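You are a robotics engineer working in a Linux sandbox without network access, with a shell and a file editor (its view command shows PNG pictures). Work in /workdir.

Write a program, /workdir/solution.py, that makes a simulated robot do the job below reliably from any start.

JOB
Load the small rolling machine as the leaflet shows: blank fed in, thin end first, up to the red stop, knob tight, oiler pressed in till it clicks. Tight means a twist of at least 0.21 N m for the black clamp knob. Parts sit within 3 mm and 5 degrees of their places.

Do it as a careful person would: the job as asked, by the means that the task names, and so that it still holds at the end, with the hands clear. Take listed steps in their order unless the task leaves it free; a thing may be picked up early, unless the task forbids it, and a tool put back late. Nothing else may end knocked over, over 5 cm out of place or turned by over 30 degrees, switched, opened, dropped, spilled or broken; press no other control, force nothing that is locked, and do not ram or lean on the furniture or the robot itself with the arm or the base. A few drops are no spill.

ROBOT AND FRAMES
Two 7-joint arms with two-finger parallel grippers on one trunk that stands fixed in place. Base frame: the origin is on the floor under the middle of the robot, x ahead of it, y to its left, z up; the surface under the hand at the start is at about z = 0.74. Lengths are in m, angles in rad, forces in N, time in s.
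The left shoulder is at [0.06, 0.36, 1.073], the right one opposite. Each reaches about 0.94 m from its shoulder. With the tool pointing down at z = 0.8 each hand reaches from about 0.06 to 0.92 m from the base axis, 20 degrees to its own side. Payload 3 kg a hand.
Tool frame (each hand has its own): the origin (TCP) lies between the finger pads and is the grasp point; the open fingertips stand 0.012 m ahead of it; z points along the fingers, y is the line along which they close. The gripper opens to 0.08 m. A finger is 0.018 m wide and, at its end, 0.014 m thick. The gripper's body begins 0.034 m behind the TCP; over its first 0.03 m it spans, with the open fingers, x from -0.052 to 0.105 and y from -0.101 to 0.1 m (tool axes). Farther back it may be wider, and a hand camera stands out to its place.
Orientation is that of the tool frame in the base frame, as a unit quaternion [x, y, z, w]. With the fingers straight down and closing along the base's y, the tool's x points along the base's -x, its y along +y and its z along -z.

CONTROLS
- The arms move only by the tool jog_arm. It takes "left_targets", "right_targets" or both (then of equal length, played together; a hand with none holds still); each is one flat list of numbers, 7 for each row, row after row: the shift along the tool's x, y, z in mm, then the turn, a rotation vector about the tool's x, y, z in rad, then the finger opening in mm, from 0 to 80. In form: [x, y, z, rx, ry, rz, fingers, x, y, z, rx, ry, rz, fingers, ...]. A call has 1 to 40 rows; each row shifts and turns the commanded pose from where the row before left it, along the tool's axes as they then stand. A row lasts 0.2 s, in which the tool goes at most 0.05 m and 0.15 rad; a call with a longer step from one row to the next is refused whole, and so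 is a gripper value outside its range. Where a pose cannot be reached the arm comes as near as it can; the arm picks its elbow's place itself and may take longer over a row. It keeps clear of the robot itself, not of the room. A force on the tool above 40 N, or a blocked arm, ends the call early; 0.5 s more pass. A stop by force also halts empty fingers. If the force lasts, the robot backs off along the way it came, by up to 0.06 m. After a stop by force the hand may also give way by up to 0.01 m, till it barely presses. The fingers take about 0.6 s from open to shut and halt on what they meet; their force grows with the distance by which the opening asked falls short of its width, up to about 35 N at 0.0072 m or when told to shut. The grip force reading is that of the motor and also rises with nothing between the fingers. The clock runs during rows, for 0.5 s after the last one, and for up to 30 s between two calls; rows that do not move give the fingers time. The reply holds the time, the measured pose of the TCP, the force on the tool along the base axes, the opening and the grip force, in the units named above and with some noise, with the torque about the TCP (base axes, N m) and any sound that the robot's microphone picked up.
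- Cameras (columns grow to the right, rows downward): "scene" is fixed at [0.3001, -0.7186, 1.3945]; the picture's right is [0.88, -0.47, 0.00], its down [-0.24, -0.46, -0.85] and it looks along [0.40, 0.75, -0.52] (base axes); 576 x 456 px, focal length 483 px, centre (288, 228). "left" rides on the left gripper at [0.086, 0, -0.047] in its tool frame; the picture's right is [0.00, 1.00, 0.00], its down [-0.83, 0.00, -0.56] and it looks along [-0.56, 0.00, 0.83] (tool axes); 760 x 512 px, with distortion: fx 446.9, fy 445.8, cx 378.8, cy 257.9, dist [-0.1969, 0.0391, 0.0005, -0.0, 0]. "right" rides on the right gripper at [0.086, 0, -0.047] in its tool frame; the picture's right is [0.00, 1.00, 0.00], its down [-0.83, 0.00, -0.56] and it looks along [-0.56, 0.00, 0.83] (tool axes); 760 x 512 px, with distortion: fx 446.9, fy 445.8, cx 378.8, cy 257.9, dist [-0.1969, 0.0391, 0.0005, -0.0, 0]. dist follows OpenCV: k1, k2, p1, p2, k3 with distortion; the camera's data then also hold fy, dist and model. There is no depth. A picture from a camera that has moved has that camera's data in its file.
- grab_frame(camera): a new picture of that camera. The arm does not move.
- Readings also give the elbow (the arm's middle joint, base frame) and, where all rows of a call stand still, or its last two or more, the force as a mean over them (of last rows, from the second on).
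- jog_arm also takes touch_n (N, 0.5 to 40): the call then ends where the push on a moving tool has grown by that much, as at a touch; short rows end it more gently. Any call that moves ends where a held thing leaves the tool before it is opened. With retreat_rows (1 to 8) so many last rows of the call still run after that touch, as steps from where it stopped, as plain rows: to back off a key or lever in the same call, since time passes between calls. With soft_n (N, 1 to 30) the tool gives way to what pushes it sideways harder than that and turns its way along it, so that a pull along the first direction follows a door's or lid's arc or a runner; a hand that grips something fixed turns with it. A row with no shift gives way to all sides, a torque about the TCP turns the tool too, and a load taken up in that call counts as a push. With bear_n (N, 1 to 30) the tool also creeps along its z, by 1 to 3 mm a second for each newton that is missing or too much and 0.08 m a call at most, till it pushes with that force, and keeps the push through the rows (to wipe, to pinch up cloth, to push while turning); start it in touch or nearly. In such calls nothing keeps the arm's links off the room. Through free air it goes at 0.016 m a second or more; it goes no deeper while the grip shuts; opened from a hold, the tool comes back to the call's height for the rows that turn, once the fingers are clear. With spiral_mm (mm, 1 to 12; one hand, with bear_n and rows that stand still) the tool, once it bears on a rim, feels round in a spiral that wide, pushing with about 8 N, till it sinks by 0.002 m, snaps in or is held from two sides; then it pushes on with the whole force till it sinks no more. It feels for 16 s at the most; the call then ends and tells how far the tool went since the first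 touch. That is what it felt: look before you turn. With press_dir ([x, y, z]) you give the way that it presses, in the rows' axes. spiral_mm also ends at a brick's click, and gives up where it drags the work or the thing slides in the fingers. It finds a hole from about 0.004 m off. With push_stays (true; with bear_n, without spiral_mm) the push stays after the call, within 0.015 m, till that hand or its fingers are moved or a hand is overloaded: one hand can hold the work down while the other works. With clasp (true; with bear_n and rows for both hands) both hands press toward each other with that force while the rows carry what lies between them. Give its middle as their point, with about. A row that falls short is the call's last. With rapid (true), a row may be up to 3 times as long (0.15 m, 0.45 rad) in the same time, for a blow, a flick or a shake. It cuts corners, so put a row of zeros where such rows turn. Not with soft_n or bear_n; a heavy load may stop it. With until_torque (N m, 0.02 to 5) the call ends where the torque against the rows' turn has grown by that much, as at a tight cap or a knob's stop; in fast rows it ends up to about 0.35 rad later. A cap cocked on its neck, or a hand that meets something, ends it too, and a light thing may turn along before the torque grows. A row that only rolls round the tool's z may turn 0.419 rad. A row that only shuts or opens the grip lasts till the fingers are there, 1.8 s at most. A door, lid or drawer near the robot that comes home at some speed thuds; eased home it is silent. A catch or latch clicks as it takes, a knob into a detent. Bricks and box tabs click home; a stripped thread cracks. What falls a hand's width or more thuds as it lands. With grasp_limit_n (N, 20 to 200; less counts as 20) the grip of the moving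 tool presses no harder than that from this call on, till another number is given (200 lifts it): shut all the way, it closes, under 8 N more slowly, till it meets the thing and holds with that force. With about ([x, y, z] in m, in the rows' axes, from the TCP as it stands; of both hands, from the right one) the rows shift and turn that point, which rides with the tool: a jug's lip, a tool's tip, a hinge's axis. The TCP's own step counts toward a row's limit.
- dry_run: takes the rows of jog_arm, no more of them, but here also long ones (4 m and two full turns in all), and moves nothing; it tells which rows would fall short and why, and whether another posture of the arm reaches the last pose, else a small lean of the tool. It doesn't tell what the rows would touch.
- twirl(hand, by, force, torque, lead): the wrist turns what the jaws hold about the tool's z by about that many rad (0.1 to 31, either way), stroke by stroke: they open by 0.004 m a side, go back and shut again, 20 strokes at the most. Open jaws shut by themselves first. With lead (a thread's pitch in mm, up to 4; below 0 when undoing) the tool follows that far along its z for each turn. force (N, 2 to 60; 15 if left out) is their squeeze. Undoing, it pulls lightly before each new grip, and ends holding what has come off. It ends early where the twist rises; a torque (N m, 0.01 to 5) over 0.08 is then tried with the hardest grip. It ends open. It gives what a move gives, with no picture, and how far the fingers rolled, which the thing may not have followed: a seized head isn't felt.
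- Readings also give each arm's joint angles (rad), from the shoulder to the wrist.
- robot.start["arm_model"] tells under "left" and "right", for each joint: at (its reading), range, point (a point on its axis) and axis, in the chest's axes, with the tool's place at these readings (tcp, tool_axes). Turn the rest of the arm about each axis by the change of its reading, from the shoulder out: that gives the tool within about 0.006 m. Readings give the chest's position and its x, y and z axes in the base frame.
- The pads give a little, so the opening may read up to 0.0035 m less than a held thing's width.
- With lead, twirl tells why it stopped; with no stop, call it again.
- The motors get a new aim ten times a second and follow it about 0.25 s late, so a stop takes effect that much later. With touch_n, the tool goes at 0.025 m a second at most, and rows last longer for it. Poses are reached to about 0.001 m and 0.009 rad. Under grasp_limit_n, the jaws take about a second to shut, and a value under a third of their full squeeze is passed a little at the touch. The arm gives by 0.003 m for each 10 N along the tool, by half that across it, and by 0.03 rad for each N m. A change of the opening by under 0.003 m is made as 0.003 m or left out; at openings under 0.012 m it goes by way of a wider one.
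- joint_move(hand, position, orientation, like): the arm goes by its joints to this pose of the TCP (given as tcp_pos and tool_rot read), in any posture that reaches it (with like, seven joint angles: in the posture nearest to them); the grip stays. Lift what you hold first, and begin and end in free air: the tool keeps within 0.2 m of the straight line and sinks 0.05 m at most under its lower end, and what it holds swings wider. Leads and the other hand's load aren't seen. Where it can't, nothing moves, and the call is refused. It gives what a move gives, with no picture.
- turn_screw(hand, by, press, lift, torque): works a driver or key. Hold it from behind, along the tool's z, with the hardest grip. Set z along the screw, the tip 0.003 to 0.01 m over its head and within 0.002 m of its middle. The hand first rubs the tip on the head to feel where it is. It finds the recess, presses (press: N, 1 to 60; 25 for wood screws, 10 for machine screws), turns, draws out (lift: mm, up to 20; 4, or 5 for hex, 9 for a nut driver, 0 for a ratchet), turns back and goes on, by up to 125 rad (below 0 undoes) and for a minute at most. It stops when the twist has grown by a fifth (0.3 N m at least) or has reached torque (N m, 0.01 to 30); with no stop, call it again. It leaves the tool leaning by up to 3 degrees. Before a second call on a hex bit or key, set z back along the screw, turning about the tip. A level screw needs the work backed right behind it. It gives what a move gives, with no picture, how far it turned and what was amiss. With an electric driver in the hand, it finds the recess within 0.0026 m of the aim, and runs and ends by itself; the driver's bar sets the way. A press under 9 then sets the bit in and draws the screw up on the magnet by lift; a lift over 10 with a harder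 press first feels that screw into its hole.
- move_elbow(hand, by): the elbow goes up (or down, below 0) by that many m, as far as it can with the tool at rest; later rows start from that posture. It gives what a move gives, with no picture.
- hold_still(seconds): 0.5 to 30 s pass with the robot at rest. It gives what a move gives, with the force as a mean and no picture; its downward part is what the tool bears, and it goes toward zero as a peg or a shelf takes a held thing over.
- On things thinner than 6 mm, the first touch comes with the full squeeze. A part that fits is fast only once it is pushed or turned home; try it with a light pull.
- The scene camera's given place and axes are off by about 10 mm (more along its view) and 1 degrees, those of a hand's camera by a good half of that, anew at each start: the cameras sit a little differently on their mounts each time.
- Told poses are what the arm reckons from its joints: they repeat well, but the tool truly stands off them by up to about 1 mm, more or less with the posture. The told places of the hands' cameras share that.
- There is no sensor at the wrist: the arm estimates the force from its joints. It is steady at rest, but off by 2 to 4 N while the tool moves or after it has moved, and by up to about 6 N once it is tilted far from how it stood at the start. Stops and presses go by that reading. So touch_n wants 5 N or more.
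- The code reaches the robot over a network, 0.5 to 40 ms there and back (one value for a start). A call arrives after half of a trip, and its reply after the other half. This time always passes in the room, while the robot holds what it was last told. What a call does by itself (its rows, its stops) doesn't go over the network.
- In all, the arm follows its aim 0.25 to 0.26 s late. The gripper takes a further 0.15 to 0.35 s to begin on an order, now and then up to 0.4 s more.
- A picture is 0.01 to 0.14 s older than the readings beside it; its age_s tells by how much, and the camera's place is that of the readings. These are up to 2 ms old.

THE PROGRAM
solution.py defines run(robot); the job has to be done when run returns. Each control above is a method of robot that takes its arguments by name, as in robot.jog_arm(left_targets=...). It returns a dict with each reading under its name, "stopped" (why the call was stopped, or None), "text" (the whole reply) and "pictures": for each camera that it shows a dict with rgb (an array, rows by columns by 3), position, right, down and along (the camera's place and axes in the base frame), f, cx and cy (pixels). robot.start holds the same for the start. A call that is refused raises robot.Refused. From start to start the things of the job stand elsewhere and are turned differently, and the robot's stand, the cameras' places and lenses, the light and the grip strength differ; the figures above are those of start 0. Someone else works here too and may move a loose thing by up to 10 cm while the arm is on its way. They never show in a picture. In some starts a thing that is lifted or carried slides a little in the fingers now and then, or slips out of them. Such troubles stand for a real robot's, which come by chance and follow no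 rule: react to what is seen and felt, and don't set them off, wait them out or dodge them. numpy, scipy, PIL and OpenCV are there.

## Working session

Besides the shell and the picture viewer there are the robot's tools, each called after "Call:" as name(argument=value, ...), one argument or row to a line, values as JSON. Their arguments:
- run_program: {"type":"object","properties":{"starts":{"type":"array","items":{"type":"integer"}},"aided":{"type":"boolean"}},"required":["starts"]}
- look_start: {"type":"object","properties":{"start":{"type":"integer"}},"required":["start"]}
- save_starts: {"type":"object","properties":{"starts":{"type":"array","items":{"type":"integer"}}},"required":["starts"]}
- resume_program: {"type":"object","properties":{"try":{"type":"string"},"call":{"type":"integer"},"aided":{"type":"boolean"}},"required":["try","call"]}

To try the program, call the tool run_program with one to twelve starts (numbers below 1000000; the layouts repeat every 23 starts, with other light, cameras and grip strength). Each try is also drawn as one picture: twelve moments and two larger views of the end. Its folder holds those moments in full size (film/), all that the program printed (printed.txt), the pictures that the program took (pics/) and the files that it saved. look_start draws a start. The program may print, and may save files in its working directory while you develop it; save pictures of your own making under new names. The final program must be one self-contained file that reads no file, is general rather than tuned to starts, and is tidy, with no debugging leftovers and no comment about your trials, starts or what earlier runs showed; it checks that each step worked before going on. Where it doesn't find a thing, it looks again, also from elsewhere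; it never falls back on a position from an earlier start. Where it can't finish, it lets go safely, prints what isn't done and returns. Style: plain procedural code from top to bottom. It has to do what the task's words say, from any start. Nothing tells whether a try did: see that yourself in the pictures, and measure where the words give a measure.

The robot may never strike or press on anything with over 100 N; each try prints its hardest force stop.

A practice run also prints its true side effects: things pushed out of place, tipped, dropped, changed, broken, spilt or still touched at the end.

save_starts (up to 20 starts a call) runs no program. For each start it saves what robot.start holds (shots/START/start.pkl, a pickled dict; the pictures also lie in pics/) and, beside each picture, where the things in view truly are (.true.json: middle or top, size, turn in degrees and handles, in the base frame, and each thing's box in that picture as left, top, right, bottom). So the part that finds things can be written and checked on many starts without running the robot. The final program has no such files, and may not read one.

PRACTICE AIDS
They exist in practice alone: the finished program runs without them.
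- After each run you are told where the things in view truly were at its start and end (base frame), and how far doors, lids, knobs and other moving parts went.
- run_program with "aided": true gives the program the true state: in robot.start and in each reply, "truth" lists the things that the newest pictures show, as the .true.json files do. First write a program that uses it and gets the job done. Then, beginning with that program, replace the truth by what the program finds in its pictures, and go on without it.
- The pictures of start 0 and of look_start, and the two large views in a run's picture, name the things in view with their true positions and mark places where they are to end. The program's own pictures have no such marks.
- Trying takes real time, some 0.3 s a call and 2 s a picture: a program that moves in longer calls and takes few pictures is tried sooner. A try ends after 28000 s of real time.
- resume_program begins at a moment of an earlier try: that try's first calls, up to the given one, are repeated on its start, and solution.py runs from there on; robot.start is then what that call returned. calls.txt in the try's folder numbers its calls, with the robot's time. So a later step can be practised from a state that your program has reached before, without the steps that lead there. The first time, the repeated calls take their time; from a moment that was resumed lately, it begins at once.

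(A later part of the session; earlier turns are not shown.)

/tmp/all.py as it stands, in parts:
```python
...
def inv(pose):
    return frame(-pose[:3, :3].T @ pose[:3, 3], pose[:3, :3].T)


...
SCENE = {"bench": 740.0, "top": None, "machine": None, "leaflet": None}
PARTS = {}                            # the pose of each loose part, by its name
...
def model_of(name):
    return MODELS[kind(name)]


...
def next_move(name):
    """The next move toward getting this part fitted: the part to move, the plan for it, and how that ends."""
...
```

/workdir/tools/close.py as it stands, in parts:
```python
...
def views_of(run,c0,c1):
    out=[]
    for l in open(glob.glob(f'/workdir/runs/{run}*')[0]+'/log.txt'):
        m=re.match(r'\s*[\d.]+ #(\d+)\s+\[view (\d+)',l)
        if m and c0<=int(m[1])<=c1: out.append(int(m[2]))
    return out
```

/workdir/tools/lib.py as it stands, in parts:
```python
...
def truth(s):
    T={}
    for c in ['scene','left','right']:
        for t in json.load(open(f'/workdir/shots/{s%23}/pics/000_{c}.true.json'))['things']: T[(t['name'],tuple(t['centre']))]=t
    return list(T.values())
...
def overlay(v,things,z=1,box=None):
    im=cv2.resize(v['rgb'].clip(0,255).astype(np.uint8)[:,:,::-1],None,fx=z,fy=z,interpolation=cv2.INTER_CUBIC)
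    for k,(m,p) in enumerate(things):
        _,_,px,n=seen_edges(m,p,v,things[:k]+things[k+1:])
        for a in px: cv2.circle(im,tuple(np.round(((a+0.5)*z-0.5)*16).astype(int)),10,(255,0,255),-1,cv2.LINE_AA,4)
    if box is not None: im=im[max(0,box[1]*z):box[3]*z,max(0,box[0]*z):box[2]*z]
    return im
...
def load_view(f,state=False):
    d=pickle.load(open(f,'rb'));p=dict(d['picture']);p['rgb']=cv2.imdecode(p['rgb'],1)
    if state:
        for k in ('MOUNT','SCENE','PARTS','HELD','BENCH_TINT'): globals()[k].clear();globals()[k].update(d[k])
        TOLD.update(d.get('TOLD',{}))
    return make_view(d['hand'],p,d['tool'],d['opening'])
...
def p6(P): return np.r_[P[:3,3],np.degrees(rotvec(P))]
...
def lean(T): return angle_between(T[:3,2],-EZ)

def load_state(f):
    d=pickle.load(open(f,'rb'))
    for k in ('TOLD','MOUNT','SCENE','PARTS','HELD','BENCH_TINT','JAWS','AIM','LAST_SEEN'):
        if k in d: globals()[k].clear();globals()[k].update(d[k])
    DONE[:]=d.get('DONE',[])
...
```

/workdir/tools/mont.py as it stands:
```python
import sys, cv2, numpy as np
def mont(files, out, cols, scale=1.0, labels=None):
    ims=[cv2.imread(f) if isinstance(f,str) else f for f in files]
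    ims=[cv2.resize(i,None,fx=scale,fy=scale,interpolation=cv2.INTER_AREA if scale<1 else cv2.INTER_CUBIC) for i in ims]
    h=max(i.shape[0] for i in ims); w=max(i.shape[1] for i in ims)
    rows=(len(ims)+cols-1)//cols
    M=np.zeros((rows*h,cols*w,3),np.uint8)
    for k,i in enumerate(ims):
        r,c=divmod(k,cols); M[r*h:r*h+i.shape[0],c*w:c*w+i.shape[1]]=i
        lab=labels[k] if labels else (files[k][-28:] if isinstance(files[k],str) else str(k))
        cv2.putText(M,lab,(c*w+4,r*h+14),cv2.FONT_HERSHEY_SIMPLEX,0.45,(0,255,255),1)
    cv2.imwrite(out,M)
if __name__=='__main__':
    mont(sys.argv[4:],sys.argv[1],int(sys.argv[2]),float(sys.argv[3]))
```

```bash
cd /workdir && ls runs/042*; ls runs/042_start60/film | head -20; cat tools/lib.py tools/close.py; tools/lg 042_start61 "===== bush" 200 | grep -v " push " | head -230
```

```text
runs/042_start47:
calls.txt
film
film.png
log.txt
pics
printed.txt
s022.pkl
s048.pkl
s073.pkl
s097.pkl
s122.pkl
s132.pkl
s154.pkl
s165.pkl
s197.pkl
s223.pkl
s317.pkl
s318.pkl
s341.pkl
s373.pkl
s399.pkl
solution.py
v000.pkl
v001.pkl
v002.pkl
v003.pkl
v004.pkl
v005.pkl
v006.pkl
v007.pkl
v008.pkl
v009.pkl
v010.pkl
v011.pkl
v012.pkl
v013.pkl
v014.pkl
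v015.pkl
v016.pkl
v017.pkl
v018.pkl
v019.pkl
v020.pkl
v021.pkl
v022.pkl
v023.pkl
v024.pkl
v025.pkl
v026.pkl
v027.pkl
v028.pkl
v029.pkl
v030.pkl
v031.pkl
v032.pkl
v033.pkl
v034.pkl
v035.pkl
v036.pkl
v037.pkl
v038.pkl
v039.pkl
v040.pkl
v041.pkl
v042.pkl
v043.pkl
v044.pkl
v045.pkl
v046.pkl
v047.pkl
v048.pkl
v049.pkl
v050.pkl
v051.pkl
v052.pkl
v053.pkl
v054.pkl
v055.pkl
v056.pkl
v057.pkl
v058.pkl
v059.pkl
v060.pkl
v061.pkl
v062.pkl
v063.pkl
v064.pkl
v065.pkl
v066.pkl
v067.pkl
v068.pkl
v069.pkl
v070.pkl
v071.pkl
v072.pkl
v073.pkl
v074.pkl
v075.pkl
v076.pkl
v077.pkl
v078.pkl
v079.pkl
v080.pkl
v081.pkl
v082.pkl
v083.pkl
v084.pkl
v085.pkl
v086.pkl
v087.pkl
v088.pkl
v089.pkl
v090.pkl
v091.pkl
v092.pkl
v093.pkl
v094.pkl
v095.pkl
v096.pkl
v097.pkl
v098.pkl
v099.pkl
v100.pkl
v101.pkl
v102.pkl
v103.pkl
v104.pkl
v105.pkl
v106.pkl
v107.pkl
v108.pkl
v109.pkl
v110.pkl

runs/042_start53:
calls.txt
film
film.png
log.txt
pics
printed.txt
s022.pkl
s048.pkl
s074.pkl
s097.pkl
s124.pkl
s135.pkl
s178.pkl
s189.pkl
s219.pkl
s245.pkl
s319.pkl
s320.pkl
s344.pkl
s369.pkl
solution.py
v000.pkl
v001.pkl
v002.pkl
v003.pkl
v004.pkl
v005.pkl
v006.pkl
v007.pkl
v008.pkl
v009.pkl
v010.pkl
v011.pkl
v012.pkl
v013.pkl
v014.pkl
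v015.pkl
v016.pkl
v017.pkl
v018.pkl
v019.pkl
v020.pkl
v021.pkl
v022.pkl
v023.pkl
v024.pkl
v025.pkl
v026.pkl
v027.pkl
v028.pkl
v029.pkl
v030.pkl
v031.pkl
v032.pkl
v033.pkl
v034.pkl
v035.pkl
v036.pkl
v037.pkl
v038.pkl
v039.pkl
v040.pkl
v041.pkl
v042.pkl
v043.pkl
v044.pkl
v045.pkl
v046.pkl
v047.pkl
v048.pkl
v049.pkl
v050.pkl
v051.pkl
v052.pkl
v053.pkl
v054.pkl
v055.pkl
v056.pkl
v057.pkl
v058.pkl
v059.pkl
v060.pkl
v061.pkl
v062.pkl
v063.pkl
v064.pkl
v065.pkl
v066.pkl
v067.pkl
v068.pkl
v069.pkl
v070.pkl
v071.pkl
v072.pkl
v073.pkl
v074.pkl
v075.pkl
v076.pkl
v077.pkl
v078.pkl
v079.pkl
v080.pkl
v081.pkl
v082.pkl
v083.pkl
v084.pkl
v085.pkl
v086.pkl
v087.pkl
v088.pkl
v089.pkl
v090.pkl
v091.pkl
v092.pkl
v093.pkl
v094.pkl
v095.pkl
v096.pkl
v097.pkl
v098.pkl
v099.pkl
v100.pkl
v101.pkl

runs/042_start60:
calls.txt
film
film.png
log.txt
pics
printed.txt
s022.pkl
s048.pkl
s093.pkl
s119.pkl
s172.pkl
s182.pkl
s193.pkl
s266.pkl
s274.pkl
s282.pkl
s316.pkl
s350.pkl
s358.pkl
s366.pkl
s374.pkl
solution.py
v000.pkl
v001.pkl
v002.pkl
v003.pkl
v004.pkl
v005.pkl
v006.pkl
v007.pkl
v008.pkl
v009.pkl
v010.pkl
v011.pkl
v012.pkl
v013.pkl
v014.pkl
v015.pkl
v016.pkl
v017.pkl
v018.pkl
v019.pkl
v020.pkl
v021.pkl
v022.pkl
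v023.pkl
v024.pkl
v025.pkl
v026.pkl
v027.pkl
v028.pkl
v029.pkl
v030.pkl
v031.pkl
v032.pkl
v033.pkl
v034.pkl
v035.pkl
v036.pkl
v037.pkl
v038.pkl
v039.pkl
v040.pkl
v041.pkl
v042.pkl
v043.pkl
v044.pkl
v045.pkl
v046.pkl
v047.pkl
v048.pkl
v049.pkl
v050.pkl
v051.pkl
v052.pkl
v053.pkl
v054.pkl
v055.pkl
v056.pkl
v057.pkl
v058.pkl
v059.pkl
v060.pkl
v061.pkl
v062.pkl
v063.pkl
v064.pkl
v065.pkl
v066.pkl
v067.pkl
v068.pkl
v069.pkl
v070.pkl
v071.pkl
v072.pkl
v073.pkl
v074.pkl
v075.pkl
v076.pkl
v077.pkl
v078.pkl
v079.pkl
v080.pkl
v081.pkl
v082.pkl
v083.pkl
v084.pkl
v085.pkl
v086.pkl
v087.pkl
v088.pkl
v089.pkl
v090.pkl
v091.pkl
v092.pkl
v093.pkl
v094.pkl
v095.pkl
v096.pkl
v097.pkl
v098.pkl
v099.pkl
v100.pkl
v101.pkl
v102.pkl
v103.pkl
v104.pkl
v105.pkl
v106.pkl
v107.pkl
v108.pkl
v109.pkl
v110.pkl
v111.pkl
v112.pkl
v113.pkl
v114.pkl
v115.pkl
v116.pkl
v117.pkl
v118.pkl
v119.pkl
v120.pkl
v121.pkl
v122.pkl
v123.pkl
v124.pkl
v125.pkl
v126.pkl
v127.pkl

runs/042_start61:
calls.txt
film
film.png
log.txt
pics
printed.txt
s022.pkl
s048.pkl
s073.pkl
s099.pkl
s110.pkl
s131.pkl
s152.pkl
s200.pkl
s210.pkl
s234.pkl
s243.pkl
s251.pkl
s259.pkl
s271.pkl
s280.pkl
s288.pkl
s300.pkl
s305.pkl
s328.pkl
s339.pkl
s369.pkl
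s395.pkl
s469.pkl
s470.pkl
s495.pkl
s521.pkl
solution.py
v000.pkl
v001.pkl
v002.pkl
v003.pkl
v004.pkl
v005.pkl
v006.pkl
v007.pkl
v008.pkl
v009.pkl
v010.pkl
v011.pkl
v012.pkl
v013.pkl
v014.pkl
v015.pkl
v016.pkl
v017.pkl
v018.pkl
v019.pkl
v020.pkl
v021.pkl
v022.pkl
v023.pkl
v024.pkl
v025.pkl
v026.pkl
v027.pkl
v028.pkl
v029.pkl
v030.pkl
v031.pkl
v032.pkl
v033.pkl
v034.pkl
v035.pkl
v036.pkl
v037.pkl
v038.pkl
v039.pkl
v040.pkl
v041.pkl
v042.pkl
v043.pkl
v044.pkl
v045.pkl
v046.pkl
v047.pkl
v048.pkl
v049.pkl
v050.pkl
v051.pkl
v052.pkl
v053.pkl
v054.pkl
v055.pkl
v056.pkl
v057.pkl
v058.pkl
v059.pkl
v060.pkl
v061.pkl
v062.pkl
v063.pkl
v064.pkl
v065.pkl
v066.pkl
v067.pkl
v068.pkl
v069.pkl
v070.pkl
v071.pkl
v072.pkl
v073.pkl
v074.pkl
v075.pkl
v076.pkl
v077.pkl
v078.pkl
v079.pkl
v080.pkl
v081.pkl
v082.pkl
v083.pkl
v084.pkl
v085.pkl
v086.pkl
v087.pkl
v088.pkl
v089.pkl
v090.pkl
v091.pkl
v092.pkl
v093.pkl
v094.pkl
v095.pkl
v096.pkl
v097.pkl
v098.pkl
v099.pkl
v100.pkl
v101.pkl
v102.pkl
v103.pkl
v104.pkl
v105.pkl
v106.pkl
v107.pkl
v108.pkl
v109.pkl
v110.pkl
v111.pkl
v112.pkl
v113.pkl
v114.pkl
v115.pkl
v116.pkl
v117.pkl
v118.pkl
v119.pkl
v120.pkl
v121.pkl
v122.pkl
v123.pkl
v124.pkl
v125.pkl
v126.pkl
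v127.pkl
v128.pkl
v129.pkl
v130.pkl
v131.pkl
v132.pkl
v133.pkl
v134.pkl
v135.pkl
v136.pkl
v137.pkl
v138.pkl
v139.pkl
v140.pkl
v141.pkl
v142.pkl
v143.pkl
v144.pkl
v145.pkl
v146.pkl
v147.pkl
v148.pkl
v149.pkl
v150.pkl
v151.pkl
v152.pkl
v153.pkl
v154.pkl
v155.pkl
v156.pkl
v157.pkl
v158.pkl
v159.pkl
00_0s.png
01_28s.png
02_91s.png
03_117s.png
04_166s.png
05_262s.png
06_337s.png
07_476s.png
08_686s.png
09_876s.png
10_1227s.png
11_1313s.png
import sys,pickle,glob,json,time,os
def log(*a): pass
exec(compile(''.join(open(f).read() for f in sorted(glob.glob('/workdir/src/*.py'))),'/tmp/all.py','exec'))
open('/tmp/all.py','w').write(''.join(open(f).read() for f in sorted(glob.glob('/workdir/src/*.py'))))
sys.path.insert(0,'/workdir/tools')
from mont import mont
np.set_printoptions(suppress=True,precision=2,linewidth=190)
def truth(s):
    T={}
    for c in ['scene','left','right']:
        for t in json.load(open(f'/workdir/shots/{s%23}/pics/000_{c}.true.json'))['things']: T[(t['name'],tuple(t['centre']))]=t
    return list(T.values())
def start_views(s):
    d=pickle.load(open(f'/workdir/shots/{s}/start.pkl','rb'))
    return [make_view(h,d['pictures'][h],frame(np.array(d[h+'_tcp_pos'])*1000,Rotation.from_quat(d[h+'_tool_rot']).as_matrix()),80) for h in('left','right')]
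def overlay(v,things,z=1,box=None):
    im=cv2.resize(v['rgb'].clip(0,255).astype(np.uint8)[:,:,::-1],None,fx=z,fy=z,interpolation=cv2.INTER_CUBIC)
    for k,(m,p) in enumerate(things):
        _,_,px,n=seen_edges(m,p,v,things[:k]+things[k+1:])
        for a in px: cv2.circle(im,tuple(np.round(((a+0.5)*z-0.5)*16).astype(int)),10,(255,0,255),-1,cv2.LINE_AA,4)
    if box is not None: im=im[max(0,box[1]*z):box[3]*z,max(0,box[0]*z):box[2]*z]
    return im
def classim(v):
    c=colours(v);im=np.zeros(v['rgb'].shape,np.uint8);im[:]=(255,0,255)
    for k,col in dict(bench=(120,170,190),grey=(200,200,200),black=(0,0,0),gold=(0,220,255),red=(0,0,255),green=(0,200,0),blue=(255,0,0)).items(): im[c[k]]=col
    im[~v['free']]//=2
    return im
def load_view(f,state=False):
    d=pickle.load(open(f,'rb'));p=dict(d['picture']);p['rgb']=cv2.imdecode(p['rgb'],1)
    if state:
        for k in ('MOUNT','SCENE','PARTS','HELD','BENCH_TINT'): globals()[k].clear();globals()[k].update(d[k])
        TOLD.update(d.get('TOLD',{}))
    return make_view(d['hand'],p,d['tool'],d['opening'])
SHOULDER.update(left=np.array([60,360,1073.]),right=np.array([60,-360,1073.]))
class Fake:
    "kinematic stand-in for offline path tests"
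    class Refused(Exception): pass
    def __init__(s,n):
        s.start=pickle.load(open(f'/workdir/shots/{n}/start.pkl','rb'));s.r=dict(s.start);s.rows=0;s.log=[]
    def jog_arm(s,**k):
        for h in('left','right'):
            if h+'_targets' not in k: continue
            P=frame(np.array(s.r[h+'_tcp_pos'])*1000,Rotation.from_quat(s.r[h+'_tool_rot']).as_matrix())
            for r in np.reshape(k[h+'_targets'],(-1,7)):
                assert np.linalg.norm(r[:3])<=50 and np.linalg.norm(r[3:6])<=0.15,r
                P=nudged(P,r[:6]);s.rows+=1;a=posture(h,P[None]);s.log.append((a['reach'][0],abs(a['roll'][0]),a['bend'][0]))
            s.r[h+'_tcp_pos']=P[:3,3]/1000;s.r[h+'_tool_rot']=Rotation.from_matrix(P[:3,:3]).as_quat();s.r[h+'_grip_width']=r[6]/1000
        return dict(s.r)
    def grab_frame(s,camera): return s.start
MXY={0:(785,150),1:(835,0),2:(785,200),3:(785,-200),4:(835,150),5:(785,200),6:(785,0),7:(785,100),8:(785,150),9:(835,150),10:(785,150),11:(785,100),12:(785,150),13:(835,150),14:(785,50),15:(785,50),16:(835,0),17:(785,50),18:(835,100),19:(785,100),20:(835,0),21:(835,50),22:(785,100)}
SURV={int(d.split('start')[1]):d for d in sorted(glob.glob('/workdir/runs/00[789]_start*')+glob.glob('/workdir/runs/010_start*'))}
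def reset():
    for h in MOUNT: MOUNT[h]=np.eye(4)
    TOLD.clear();BENCH_TINT.clear();PARTS.clear();HELD.clear();SCENE.update(bench=740.,machine=None,leaflet=None)
def load_survey(s):
    reset();vs=[load_view(f'{SURV[s]}/v{i:03d}.pkl') for i in range(12)]
    return vs
def p6(P): return np.r_[P[:3,3],np.degrees(rotvec(P))]
KIND={'green vee rest':'rest','red depth stop':'stop','bronze guide bush':'bush','short steel blank':'blank','blue pusher block':'pusher','clear die guard':'guard','black clamp knob':'knob','brass drip oiler':'oiler'}
def true_pose(t):
    k=KIND[t['name']];y=t['yaw']
    if k in('rest','pusher','guard'): R=turn(EZ,y+90)
    elif k in('stop','knob'): R=turn(EZ,y+(30 if k=='knob' else 0))
    elif k=='bush': R=turn(EZ,y-90)@turn(EX,90+t['tilt'])
    elif k=='blank': R=turn(EZ,y-90)@turn(EX,90)
    else: R=turn(EZ,(y if t['centre'][2]<0.755 else -90)-90)@turn(EX,90)
    return shift(*(np.array(t['centre'])*1000-carry(R,MODELS[k]['middle'])))@R
def true_parts(s):
    P={}
    for t in truth(s):
        if t['name'] in KIND:
            k=KIND[t['name']]
            P[('front rest' if 'front rest' not in P else 'rear rest') if k=='rest' else k]=true_pose(t)
    return P
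def perr(k,A,B):
    d=carry(A,MODELS[k]['middle'])-carry(B,MODELS[k]['middle'])
    a=angle_between(A[:3,2],B[:3,2]) if SECTORS[k]==36 else min(miss(A@turn(EZ,360/SECTORS[k]*i),B)[1] for i in range(SECTORS[k]))
    return d,a
def calibrated(s):
    vs=load_survey(s)
    for h in MOUNT: find_mount(h,vs[:2])
    for v in vs[:2]: colours(v)
    SCENE['machine']=calibrate(spot_machine(vs[2:],740.)[1],vs[2:],[]);SCENE['bench']=SCENE['machine'][2,3]
    return vs[2:]
def true_scene(s):
    reset();SCENE['machine']=shift(*MXY[s%23],740);PARTS.update(true_parts(s))
    L={0:(1088,42,-89),1:(1052,-205,-91),3:(1029,-472,-91),5:(1089,4,-95),7:(1115,-67,-89),8:(1026,-52,-85),13:(1024,12,-99),14:(1058,-151,-88),15:(980,-283,-94),21:(1091,-197,-72),22:(1055,-82,-95)}
    for t in truth(s):
        if t['name']=='leaflet': L[s]=(t['centre'][0]*1000,t['centre'][1]*1000,t['yaw'])
    x,y,a=L.get(s,(MXY[s][0]+240,MXY[s][1]-190,-90))
    SCENE['leaflet']=shift(x,y,740)@turn(EZ,a+90)@shift(-95,0,0)
    m=PLAN-MXY[s];SCENE['top']=(m[...,0]>-265)&(m[...,0]<300)&(m[...,1]>-560)&(m[...,1]<400)
def lean(T): return angle_between(T[:3,2],-EZ)

def load_state(f):
    d=pickle.load(open(f,'rb'))
    for k in ('TOLD','MOUNT','SCENE','PARTS','HELD','BENCH_TINT','JAWS','AIM','LAST_SEEN'):
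        if k in d: globals()[k].clear();globals()[k].update(d[k])
    DONE[:]=d.get('DONE',[])
def mark_(*a): pass
def getviews(run,c0,c1):
    import re
    d=glob.glob(f'/workdir/runs/{run}*')[0];ns=[]
    for l in open(d+'/log.txt'):
        m=re.match(r'\s*[\d.]+ #(\d+)\s+\[view (\d+)',l)
        if m and c0<=int(m[1])<=c1: ns.append(int(m[2]))
    views=[load_view(d+f'/v{n:03d}.pkl',True) for n in ns]
    DONE[:]=pickle.load(open(d+f'/v{ns[-1]:03d}.pkl','rb'))['DONE']
    for view in views: view["off"] = inv(camera(view)) @ SCENE["machine"] @ inv(steadied([view])) @ camera(view)
    return views
def rehearse(n,k=5,quiet=False):
    out=''
    for _ in range(k):
        t=time.time()
        try:
            m,p,fin=next_move(n)
            if p is None:
                h,T,push=plan_nudge(m);PARTS[m]=frame(push)@PARTS[m];out+=' nudge(%s,%s,lean %.0f)'%(m,push.round(),lean(T))
            else:
                T=p['start']@inv(p['in_hand']);PARTS[m]=p['end']
                out+=' %s(%s %s %.1f lean %.0f>%.0f tilt %.0f)'%(fin.__name__,m,p['hand'][0],p['cost'],lean(T),lean(p['end']@inv(p['in_hand'])),angle_between(p['end'][:3,2],EZ))
            out+=' %.0fs'%(time.time()-t)
            if fin is put_in: break
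        except Trouble as e: out+=' !!%s'%e;break
    return out
exec(open('/workdir/tools/lib.py').read())
def draw(v,pts,z,box,im=None,col=(255,0,255)):
    if im is None: im=cv2.resize((v['rgb'].clip(0,255)/255)**0.7*255,None,fx=z,fy=z,interpolation=cv2.INTER_CUBIC).clip(0,255).astype(np.uint8)[:,:,::-1].copy()
    for a in project(v,pts)[0]: cv2.circle(im,tuple(np.round(((a+0.5)*z-0.5)*16).astype(int)),26,col,-1,cv2.LINE_AA,4)
    return im
def crop(im,z,box): return im[max(0,box[1]*z):box[3]*z,max(0,box[0]*z):box[2]*z]
def load(run,n):
    v=load_view(glob.glob(f'/workdir/runs/{run}*')[0]+f'/v{n:03d}.pkl',True)
    held=[(model_of(nm),v['tool']@ih) for nm,ih in HELD.values()]
    SCENE['machine']=steadied([{**v,'fingers':v['fingers']+held}])
    return v,held
def around(v,pts,m=12):
    p=project(v,pts)[0];return [int(x) for x in (*np.maximum(p.min(0)-m,0),*np.minimum(p.max(0)+m,(760,512)))]
def tile(ims,h=520):
    cv2.imwrite('/tmp/o.png',np.hstack([cv2.resize(i,None,fx=h/i.shape[0],fy=h/i.shape[0],interpolation=cv2.INTER_AREA) for i in ims]))
def show(v,model,pose,z=6,m=12,others=None):
    _,pts,_,_=seen_edges(model,pose,v,[] if others is None else others)
    return crop(draw(v,pts,z,None),z,around(v,carry(pose,model['corners']),m))
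import re
def views_of(run,c0,c1):
    out=[]
    for l in open(glob.glob(f'/workdir/runs/{run}*')[0]+'/log.txt'):
        m=re.match(r'\s*[\d.]+ #(\d+)\s+\[view (\d+)',l)
        if m and c0<=int(m[1])<=c1: out.append(int(m[2]))
    return out
 184.1 #99 ===== bush call 99
 184.1 #99 plan bush via None bush right direct 7.8 detour inf
 210.6 #102 again bush 0.74 [629.34 150.16 765.49 -2.01 -125.34 -127.69] [0.18 0.54]
 213.0 #104 again bush 0.59 [629.46 150.2 765.54 -2.15 -125.39 -127.76] [0.15 0.12]
 216.7 #107 down None [0.57 -0.17 0.76 0.21 0.05 -0.48] [0.3 0.9 0.9]
 222.4 #108 grip 39.699999999999996 34 40.1 [-8.3 -3.2 1.2]
 224.9 #110 TROUBLE the fingers did not close on the bush as they should
 224.9 #110 ===== bush call 110
 245.7 #120 review oiler 0.45 [0.3 0.4]
 245.7 #120 review knob 0.55 [0.2 0.1]
 245.7 #120 find bush 0.63 286 [629.59 149.61 765.33 -0. -122.95 -129.15]
 245.7 #120 plan bush via None bush right direct 8.8 detour inf
 283.7 #123 again bush 0.65 [629.62 149.77 765.45 0.17 -122.85 -129.08] [0.21 0.16]
 286.2 #125 again bush 0.63 [629.57 149.57 765.86 0.11 -122.87 -129.11] [0.45 0.05]
 289.8 #128 down None [0.48 0.05 -0.22 -0.13 0.18 -0.13] [1. 0.6 0.8]
 295.5 #129 grip 38.4 34 39.5 [-8.6 -3.7 4.1]
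 298.4 #131 TROUBLE the fingers did not close on the bush as they should
 298.4 #131 ===== bush call 131
 318.6 #141 review oiler 0.46 [0.2 0.4]
 318.6 #141 review knob 0.54 [0.1 0.1]
 318.6 #141 find bush 0.65 299 [629.63 150.29 765.39 1.25 -124.8 -127.74]
 318.6 #141 plan bush via None bush right direct 7.8 detour inf
 356.3 #144 again bush 0.70 [629.75 150.42 765.39 1.96 -124.45 -127.41] [0.13 0.65]
 358.7 #146 again bush 0.63 [629.71 150.16 766.07 1.39 -124.72 -127.69] [0.73 0.52]
 362.3 #149 down None [-0.09 0.16 0.54 0.08 -0.08 -0.16] [-0.6 -1.9 1.3]
 368.1 #150 grip 38.4 34 39.9 [-10.3 -5.1 2.6]
 371.0 #152 TROUBLE the fingers did not close on the bush as they should
 371.0 #152 ===== bush call 152
 391.1 #162 review oiler 0.46 [0.2 0.4]
 391.1 #162 review knob 0.54 [0.1 0.1]
 391.1 #162 find bush 0.65 297 [629.59 150.37 765.35 -4.03 -123.5 -126.3]
 444.2 #175 review oiler 0.46 [0.2 0.2]
 444.2 #175 review knob 0.55 [0.2 0.5]
 444.2 #175 find bush 0.66 310 [629.56 122.93 760.15 0.13 136.81 116.87]
 444.2 #175 plan bush via None bush right direct 8.2 detour inf
 478.3 #178 again bush 0.69 [629.46 123.24 760.16 0.23 136.75 116.86] [0.32 0.08]
 480.9 #180 again bush 0.58 [629.3 123.18 760.47 0.55 136.6 116.76] [0.34 0.26]
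 484.6 #183 down None [0.19 0.33 0.1 -0.07 0.28 -0.14] [0.2 -3. 0.7]
 486.5 #184 grip 33.4 34 40.4 [0.6 -3.1 0.5]
 488.2 #186 in hand bush 0.64 0.71 [-0.25 -0.07 -0.47 0. 0. 0.01] [-2.73 -0.05 1.65 0. 0.62 0.02]
 491.7 #188 in hand bush 0.62 0.74 [0.24 0.05 -0.05 0. 0.01 -0.] [-2.08 0.06 1.96 -0. 0.63 -0.01]
 491.7 #188 machine [0.09 -0.01 0.81] [0. 0.01 -0.1]
 491.7 #188 off [72.1 0.04]
 497.2 #192 in hand bush 0.57 0.65 [-0.27 -0.03 0.05 -0. 0. -0.] [-2.28 0. 1.88 0. -0.37 -0.01]
 497.2 #192 machine [0.11 -0.1 0.9] [0.02 0.01 -0.07]
 497.2 #192 off [1.06 0.18]
 500.8 #194 peck [0 0] False in 16.1 [0.21 -1.94 0.02 -0.06 0. 0.17] [-0.9 -0.9 0.7]
 501.8 #195 left at [0.1 -0.09 0.46 -0.17 0.03 -0.] [0.4 -1.8 2.]
 507.2 #200 watch bush 0.59 [-0.21 0.8 -7.28 0.35 -0.58 0.01]
 507.2 #200 ===== finish bush call 200
 510.0 #202 watch bush 0.67 [-0.19 1.49 -6.5 0.58 -1.26 0.01]
 518.8 #206 bush pushed None [-0.16 0.87 -0.49] [-6.4 -14.4 3.5]
 523.6 #210 watch bush 0.63 [-0.39 -0.5 -0.47 0.24 -2.71 0.]
 523.6 #210 ===== blank call 210
 523.6 #210 chain 1 1
 523.6 #210 plan blank via guard guard None direct inf detour 9.6
 532.0 #212 again guard 0.75 [779.6 -346.46 739.94 -0. 0. -115.1] [0.78 0.02]
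 536.0 #215 down None [-0.03 -0.87 -0.16 -0.03 0.25 -0.29] [0.3 0.2 2.4]
 537.8 #216 grip 23.099999999999998 24 40.3 [0.3 0.2 2.5]
 539.6 #218 in hand guard 0.77 0.77 [0.21 0.03 -0.45 -0.1 0. 0.29] [0.2 0.03 -0.44 -0.1 0.01 0.29]
 543.8 #220 in hand guard 0.76 0.76 [0.01 -0.04 0.02 -0.03 0.01 0.01] [-0.03 -0.03 0.05 -0.03 0.05 0.01]
 543.8 #220 machine [0.47 0.52 0.91] [0.01 -0. -0.01]
 543.8 #220 off [23.75 0.45]
 547.5 #224 in hand guard 0.75 0.75 [-0.02 -0.02 0.02 -0.03 0.01 0.] [-0.08 -0.01 0.05 -0.03 0.05 0.]
 547.5 #224 machine [0.59 0.53 0.62] [0. -0. -0.01]
 547.5 #224 off [1.89 0.36]
 555.5 #230 again guard 0.72 [650.33 -513.48 739.93 -0.06 -0.22 0.27] [0.24 0.12]
 555.5 #230 plan blank via None blank right direct 7.0 detour inf
 567.1 #232 again blank 0.50 [638.61 -276.95 748.17 13.54 -120.5 -120.5] [0.33 0.36]
 567.1 #232 review pusher 0.90 [0.8 0.]
 569.7 #234 again blank 0.18 [638.36 -275.13 748.02 12.75 -120.93 -120.93] [1.84 0.78]
 569.7 #234 TROUBLE the blank is no longer where it was
 569.7 #234 ===== blank call 234
 586.8 #243 review pusher 0.87 [0.2 0.]
 586.8 #243 review knob 0.63 [0.2 0.4]
 586.8 #243 find blank 0.47 236 [642.11 -277.96 732.63 11.95 -120.85 -120.12]
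 586.8 #243 TROUBLE the blank can neither be taken nor pushed
 586.8 #243 ===== blank call 243
 624.2 #251 review pusher 0.85 [0.1 0.]
 624.2 #251 review knob 0.64 [0.2 0.1]
 624.2 #251 find blank 0.51 244 [642.06 -277.88 732.55 -79.35 -44.31 -26.34]
 624.2 #251 TROUBLE the blank can neither be taken nor pushed
 624.2 #251 ===== blank call 251
 667.0 #259 review pusher 0.86 [0.2 0.1]
 667.0 #259 review knob 0.65 [0.1 0.3]
 667.0 #259 find blank 0.48 223 [642. -278.03 732.64 -83.6 -34.09 -15.49]
 667.0 #259 TROUBLE the blank can neither be taken nor pushed
 667.0 #259 ===== blank call 259
 709.9 #267 review pusher 0.86 [0.2 0.]
 709.9 #267 review knob 0.64 [0.2 0.1]
 709.9 #267 find blank 0.47 203 [638.1 -277.7 752.07 12.78 -120.37 -120.66]
 709.9 #267 plan blank via None blank right direct 5.4 detour inf
 740.2 #269 again blank 0.55 [639.51 -281.97 752.03 13.19 -120.14 -120.43] [4.5 0.41]
 740.2 #269 review pusher 0.89 [0.4 0.1]
 742.8 #271 again blank 0.22 [640.22 -286.98 751.96 13.21 -120.13 -120.42] [5.06 0.02]
 742.8 #271 TROUBLE the blank is no longer where it was
 742.8 #271 ===== blank call 271
 759.8 #280 review pusher 0.87 [0.2 0.]
 759.8 #280 review knob 0.64 [0.2 0.6]
 759.8 #280 find blank 0.51 241 [639.45 -265.69 732.61 -76.88 65.68 80.69]
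 759.8 #280 TROUBLE the blank can neither be taken nor pushed
 759.8 #280 ===== blank call 280
 803.0 #288 review pusher 0.88 [0.2 0.]
 803.0 #288 review knob 0.66 [0.2 0.8]
 803.0 #288 find blank 0.49 235 [642.14 -278.57 732.65 -74.09 -54.91 -37.91]
 803.0 #288 TROUBLE the blank can neither be taken nor pushed
 803.0 #288 ===== blank call 288
 846.1 #296 review pusher 0.86 [0.1 0.]
 846.1 #296 review knob 0.65 [0.1 0.4]
 846.1 #296 find blank 0.49 214 [638.02 -277.64 752.29 14.44 -121.03 -121.46]
 846.1 #296 plan blank via None blank right direct 5.4 detour inf
 872.6 #298 again blank 0.48 [639.6 -279.69 752.22 14.3 -121.11 -121.53] [2.58 0.13]
 872.6 #298 review pusher 0.88 [0.8 0.1]
 875.2 #300 again blank 0.37 [638.64 -274.77 746.83 14.57 -121.51 -121.43] [7.35 0.27]
 875.2 #300 TROUBLE the blank lies otherwise than it seemed
 875.2 #300 ===== blank call 300
 877.4 #301 plan blank via None blank right direct 7.2 detour inf
 886.8 #303 again blank 0.44 [637.96 -274.86 746.86 14.86 -121.35 -121.27] [0.69 0.29]
 889.4 #305 again blank 0.47 [639.38 -281.26 750.87 14.33 -119.53 -122.62] [7.69 1.53]
 889.4 #305 TROUBLE the blank lies otherwise than it seemed
 889.4 #305 ===== blank call 305
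 891.7 #306 plan blank via None blank right direct 5.6 detour inf
 898.9 #308 again blank 0.53 [638.54 -280.04 750.86 14.61 -119.37 -122.46] [1.48 0.27]
 898.9 #308 review pusher 0.87 [0.9 0.]
 901.5 #310 again blank 0.36 [638.17 -279.51 750.96 14.68 -119.33 -122.42] [0.65 0.07]
 905.3 #313 down None [-0.41 -0.11 -0.11 -0.09 -0.06 0.07] [-1.7 -1.5 2.1]
 906.6 #314 grip 13.2 14 40.4 [-0.5 -1.2 2.7]
 908.4 #316 in hand blank 0.68 0.78 [0. -0.12 2.03 -0. -0.01 -0.03] [0.06 -0.12 3.11 0. 0.84 -0.03]
 911.9 #318 in hand blank 0.84 0.88 [0. 0.04 -0.38 0. 0.01 -0.03] [2.56 0.05 0.13 -0. 0.72 -0.04]
 911.9 #318 machine [-0.12 -0.14 0.76] [0. 0.01 -0.09]
 911.9 #318 off [30.5 0.21]
 915.7 #322 in hand blank 0.83 0.90 [0. 0.01 -0.08 0. 0.01 -0.] [2.67 0.03 0.88 -0. 1.14 -0.02]
 915.7 #322 machine [-0.1 -0.11 0.81] [0.01 0.04 -0.09]
 915.7 #322 off [0.57 0.22]
 918.8 #323 left at [-1.58 -0.53 -0.38 -0.04 -0.41 0.] [-1. -0.4 1.6]
 924.3 #328 watch blank 0.92 [0.46 -0.13 -116.47 0.43 -0.1 -0.03]
 924.3 #328 ===== finish blank call 328
 929.1 #330 watch blank 0.76 [0.4 0.39 -116.9 0.44 -0.28 0.]
 942.4 #334 blank pushed None [0.38 -5.74 0.41] [-1.8 -2.9 2.1]
 943.5 #335 blank home [0.38 0.36 0.71] [-0.8 -3.1 0.6]
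 948.3 #339 watch blank 0.75 [0.01 0.37 -0.02 -0. -0.13 -0.]
 948.3 #339 ===== pusher call 339
 948.3 #339 plan pusher via None pusher right direct 3.0 detour inf
 952.6 #341 again pusher 0.95 [548.64 -173.26 739.47 -0. 0. -77.15] [0.59 0.01]
 954.5 #343 again pusher 0.92 [548.56 -173.24 739.68 -0.01 -0. -77.14] [0.23 0.01]
 957.8 #346 down None [0.02 0.66 -0.42 0.01 -0.12 0.23] [0.4 0.2 1.1]
 959.4 #347 grip 50.0 50 40.0 [0.8 0.2 1.]
 961.1 #349 in hand pusher 0.98 0.98 [0.17 -0.05 -0.2 0.11 0.01 -0.08] [0.14 -0.05 -0.18 0.11 0.06 -0.07]
 965.4 #351 in hand pusher 0.89 0.89 [-0.01 0.03 0.01 0.03 0. -0.04] [-0.02 0.03 0.02 0.03 0.02 -0.04]
 965.4 #351 machine [-0.26 -0.27 0.91] [0. 0.02 -0.03]
 965.4 #351 off [22.93 0.32]
 969.0 #355 in hand pusher 0.91 0.91 [-0. 0. 0. -0.01 0. -0.02] [-0.03 0. 0.02 -0.01 0.03 -0.02]
 969.0 #355 machine [-0.27 -0.37 0.95] [0. 0.03 -0.04]
 969.0 #355 off [0.34 0.31]
 972.2 #357 peck [0 0] False in 9.5 [0.61 -0.16 66.48 0.04 -0.16 -0.26] [0.5 -0.1 -3.3]
 977.9 #360 peck [0 0] False in 1.8 [0.21 0.18 4.18 -0.13 -0.16 -0.34] [-2.2 0.9 3.4]
 980.0 #361 rub [0.41 0.48 -0.42 -0.13 -0.16 -0.75]
 981.5 #363 home False short -0.5 [-1.7 -0.7 7.4]
 981.5 #364 in hand pusher 0.85 0.88 [-0.04 0.01 0.01 -0.03 -0.01 0.03] [0.03 0.02 -0.17 -0.04 -0.4 0.03]
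 981.5 #364 left at [0.49 0.55 -0.53 -0.19 -0.05 -0.86] [-1.7 -0.7 7.4]
 987.4 #369 watch pusher 0.89 [0.18 0.42 -0.34 0.05 -0.05 -0.9]
 987.4 #369 ===== finish pusher call 369
 987.4 #369 ===== knob call 369
 987.4 #369 plan knob via None knob right direct 7.7 detour inf
1010.7 #371 again knob 0.65 [730.4 -26.36 739.52 0.01 -0.03 9.61] [0.58 0.01]
1013.2 #373 again knob 0.68 [730.22 -26.43 739.83 0.01 -0.03 9.6] [0.36 0.01]
1017.5 #376 down None [-0.2 0.07 0.37 0.17 -0.07 0.29] [0.3 -0.4 2.3]
1018.7 #377 grip 31.7 33 39.8 [0.4 -0.4 2.3]
1020.8 #379 in hand knob 0.62 0.55 [0.09 -0.02 0.09 -0.01 0. 0.06] [1.95 -0.05 -1.31 0. -4.07 0.18]
1026.2 #381 in hand knob 0.63 0.55 [-0.04 -0.04 0.04 -0. 0. 0.14] [1.26 -0.06 -1.01 0. -4.4 0.06]
1026.2 #381 machine [0.16 -0.47 0.66] [-0.03 0.05 -0.06]
1026.2 #381 off [23.52 0.13]
1029.8 #385 in hand knob 0.57 0.51 [-0.04 0.02 0.02 -0. 0. 0.07] [1.77 -0.08 -1.37 -0. -4.05 0.07]
1029.8 #385 machine [0.17 -0.27 0.57] [-0.04 0.08 -0.06]
1029.8 #385 off [0.24 0.12]
1032.5 #387 on stud True [-0.09 -0.24 -0.21 -0.01 0. 0.02] [1.4 -0.2 1.7] 21
1037.0 #388 turned [0.03 0.25 -0.9 -0.5 0.2 -150.22] [6.4 1.9 -2.7]
1038.5 #389 pull [0.02 0.21 -0.9 -0.57 0.07 -150.2] [6.9 3.3 -8.]
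1045.0 #395 watch knob 0.67 [0.73 -0.65 6.81 -0.18 -0.22 22.47]
1045.0 #395 ===== finish knob call 395
1045.0 #395 strokes right 29 0
1055.5 #397 watch knob 0.60 [-0.24 -0.22 6.39 -0.14 -0.06 22.66]
1058.4 #399 watch knob 0.62 [-0.1 0.05 7.27 -0.11 0.09 22.88]
1066.4 #401 stroke 28 False [2.4 -2.9 0.5] [0.01 0.04 -0.01] 32.099999999999994 40.3
1074.7 #404 watch knob 0.67 [-0.12 -0.18 6.17 -0.01 0.25 -7.95]
1082.7 #406 stroke 28 False [2.4 -0.9 0.2] [-0.05 -0.14 -0.08] 32.099999999999994 40.2
1090.6 #409 watch knob 0.60 [-0.04 0.05 5.94 -0. 0.28 22.33]
1098.4 #411 stroke 28 False [1.9 -1.6 2.7] [0.14 -0.04 -0.11] 32.099999999999994 39.9
1106.3 #414 watch knob 0.67 [-0.1 -0.01 5.2 -0.02 0.35 -7.72]
1114.0 #416 stroke 28 False [1.8 -0.4 1.4] [-0.15 -0.03 -0.01] 32.099999999999994 39.8
1121.9 #419 watch knob 0.59 [-0.09 -0.08 4.46 0.07 0.31 22.52]
1130.1 #421 stroke 28 False [3.5 -3.3 1.9] [0.19 0.12 -0.1] 32.099999999999994 40.2
1137.8 #424 watch knob 0.67 [-0.1 -0.04 3.54 -0.02 0.2 -7.92]
1146.3 #426 stroke 28 False [3.4 -3.1 1.6] [0.21 0. -0.03] 32.099999999999994 40.1
1154.2 #429 watch knob 0.62 [-0.06 0.02 2.89 -0.06 0.2 22.6]
1162.4 #431 stroke 28 False [3.5 -1.1 1.7] [-0.08 -0.14 0.1] 32.099999999999994 40.0
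1170.3 #434 watch knob 0.65 [-0.02 -0.02 2.01 -0.07 0.18 -7.85]
1178.1 #436 stroke 28 False [2.9 -2.1 1.] [0.03 0.07 0.02] 32.099999999999994 40.0
1185.8 #439 watch knob 0.62 [-0.08 0.06 1.19 -0.02 0.18 22.08]
1190.9 #441 stroke 12 False [2.7 -4. 0.9] [0.14 -0.08 0.02] 32.099999999999994 39.7
1196.0 #444 watch knob 0.65 [-0.1 0.05 1.05 -0.09 0.15 -8.52]
1201.1 #446 stroke 12 False [1.9 -0.4 1.9] [-0.07 -0.11 0.01] 32.099999999999994 39.5
1205.8 #449 watch knob 0.65 [-0.15 -0. 0.6 -0.15 0.13 22.01]
1210.6 #451 stroke 12 False [0.9 -1.5 0.9] [0. -0.08 -0.11] 32.099999999999994 39.4
1215.2 #454 watch knob 0.65 [-0.12 0.12 0.28 -0.15 0.1 -8.69]
1220.4 #456 ~ jog_arm stopped in row 12 (right hand): the torque grew by the amount asked; the commanded pose is now the measured one []
1220.4 #456 stroke 12 True [2.8 -2. 0.8] [0.29 -0.07 -0.29] 32.099999999999994 40.0
1224.7 #459 watch knob 0.64 [-0.11 0.05 0.21 -0.21 0.1 -27.31]
1228.2 #461 ~ jog_arm stopped in row 3 (right hand): the torque grew by the amount asked; the commanded pose is now the measured one []
1228.2 #461 stroke 12 True [2.5 -1.5 2.1] [0.13 -0.07 -0.13] 31.9 38.7
1230.9 #464 watch knob 0.65 [-0.08 -0.05 0.16 -0.14 0.17 28.73]
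1234.8 #466 stroke 4 False [-0.8 -1.5 3.2] [0.12 -0.28 0.36] 32.300000000000004 39.3
1237.7 #469 watch knob 0.62 [-0.09 0.13 0. -0.11 0.24 26.67]
1237.7 #469 ===== tight call 469
1239.7 #470 ===== oiler call 470
1239.7 #470 chain 1 4
1239.7 #470 plan oiler via None oiler left direct 9.9 detour 10.2
1262.1 #473 again oiler 0.57 [577.14 37.52 751.23 61.95 79.68 79.64] [0.55 0.08]
1264.7 #475 again oiler 0.57 [577.11 37.68 750.78 62.01 79.58 79.56] [0.45 0.12]
1268.4 #478 down None [0.13 0.67 -0.31 -0.17 -0.12 0.31] [0.9 -0.3 0.7]
1269.8 #479 grip 22.700000000000003 24 39.9 [0.8 0. 0.6]
1271.6 #481 in hand oiler 0.62 0.63 [0.43 0.04 -0.71 -0. 0. 0.01] [0.6 0.04 -0.85 -0. -0.12 0.01]
1276.3 #483 in hand oiler 0.61 0.61 [0.15 0.01 -0.12 -0. 0. 0.01] [0.2 0.01 -0.16 -0. -0.06 0.01]
1276.3 #483 machine [0.24 0.32 0.95] [0. -0. -0.02]
1276.3 #483 off [23.75 0.16]
1279.9 #487 in hand oiler 0.57 0.57 [0.02 -0.01 -0.03 -0. 0. 0.01] [-0.1 -0. 0.08 -0. 0.19 0.01]
1279.9 #487 machine [0.09 0.36 0.99] [0.01 -0. -0.02]
1279.9 #487 off [0.89 0.19]
1282.7 #489 peck [0 0] False in 4.9 [-0.05 -0.3 4.08 0.06 -0.11 -0.06] [-0.6 2.1 1.5]
1285.2 #490 ~ jog_arm heard: snap ['heard']
```

```bash
cd /workdir && cat > /tmp/a.py <<'EOF'
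exec(open('/workdir/tools/close.py').read())
run='042_start61'
ns=views_of(run,231,243);print(ns)
ims=[]
for n in ns[:6]:
    v=load_view(glob.glob(f'runs/{run}*')[0]+f'/v{n:03d}.pkl',True)
    th=[(model_of('blank'),PARTS['blank'])] if 'blank' in PARTS else []
    ims.append(overlay(v,th))
cv2.imwrite('/tmp/o.png',np.vstack([np.hstack(ims[i:i+2]) for i in (0,2,4)]))
print([t for t in truth(61) if 'blank' in t['name']])
print(SCENE['machine'])
EOF
python /tmp/a.py
```

```text
[67, 68, 69, 70, 71, 72]
[{'name': 'short steel blank', 'centre': [0.635, -0.278, 0.747], 'size': [0.3, 0.014, 0.014], 'yaw': -78.0, 'tilt': 113, 'foot_top_z': [0.738, 0.756], 'box': [242, 62, 597, 156]}]
[[  1.    -0.     0.   784.7 ]
 [  0.     1.     0.    50.03]
 [ -0.    -0.     1.   739.41]
 [  0.     0.     0.     1.  ]]
```

View /tmp/o.png

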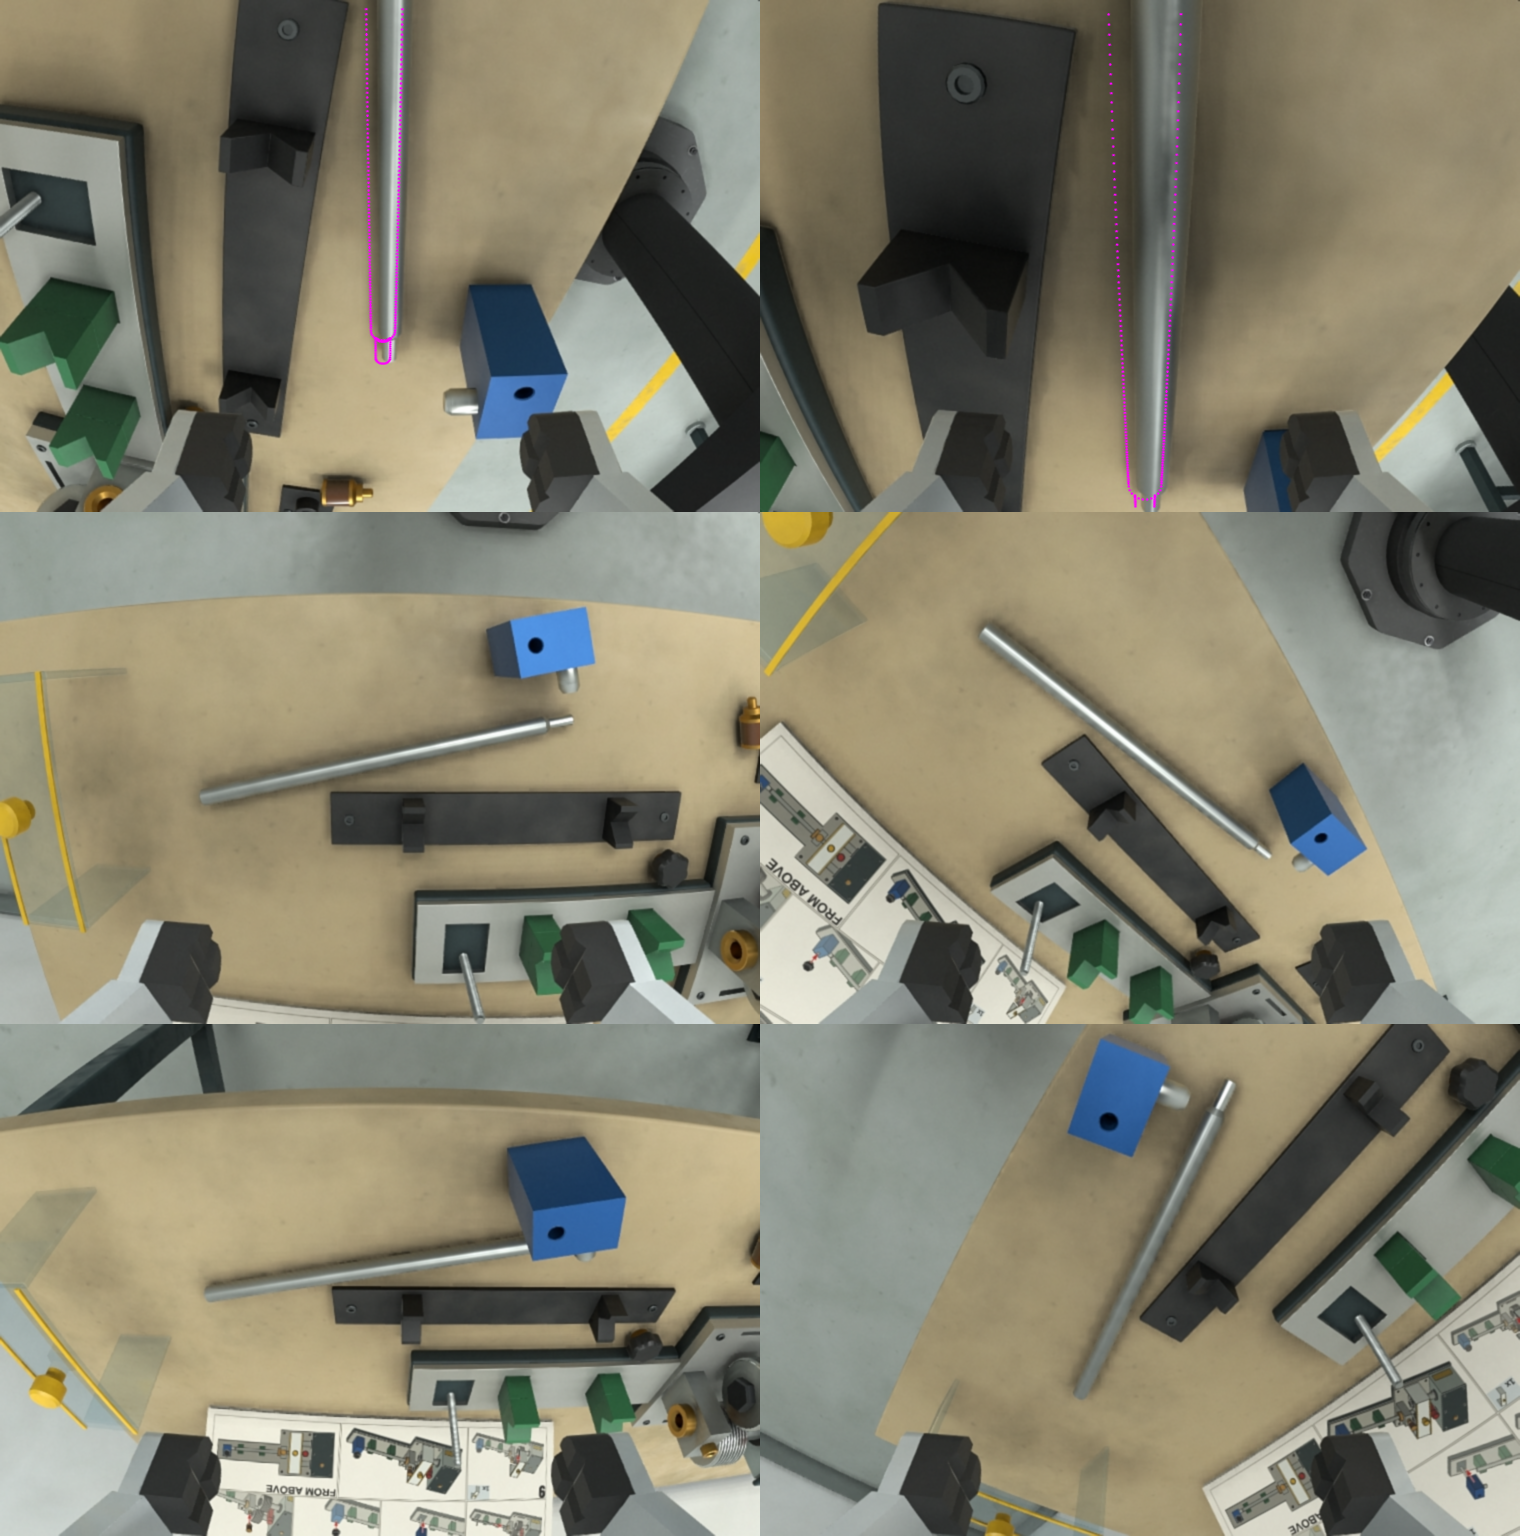

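```bash
cd /workdir && cat > /tmp/a.py <<'EOF'
exec(open('/workdir/tools/close.py').read())
ims=[]
for run,c0,c1 in (('042_start61',102,104),('042_start60',194,201)):
  ns=views_of(run,c0,c1);print(ns)
  for n in ns[:4]:
    v=load_view(glob.glob(f'runs/{run}*')[0]+f'/v{n:03d}.pkl',True)
    ims.append(overlay(v,[]))
cv2.imwrite('/tmp/o.png',np.vstack([np.hstack(ims[i:i+2]) for i in (0,2,4)]))
load_state('runs/042_start61/s099.pkl')
m,p,f=next_move('bush')
T=p['start']@inv(p['in_hand']);print(p['hand'],p['opening'],p['back'],p6(inv(SCENE['machine'])@T),lean(T),p6(p['in_hand']));print(inv(SCENE['machine'])@T,inv(SCENE['machine'])@p['start'])
EOF
python /tmp/a.py
```

```text
[32, 33]
[56, 57, 58, 59]
right 58.0 0 [-158.41   92.2    35.14 -113.5   109.74   -8.82] 22.770220112690815 [  -5.91   -0.     11.04  115.7     0.   -137.89]
[[   0.07   -0.94    0.34 -158.41]
 [  -0.98    0.      0.19   92.2 ]
 [  -0.18   -0.34   -0.92   35.14]
 [   0.      0.      0.      1.  ]] [[  -0.34    0.94   -0.01 -155.09]
 [  -0.02   -0.      1.    100.13]
 [   0.94    0.34    0.02   26.03]
 [   0.      0.      0.      1.  ]]
```

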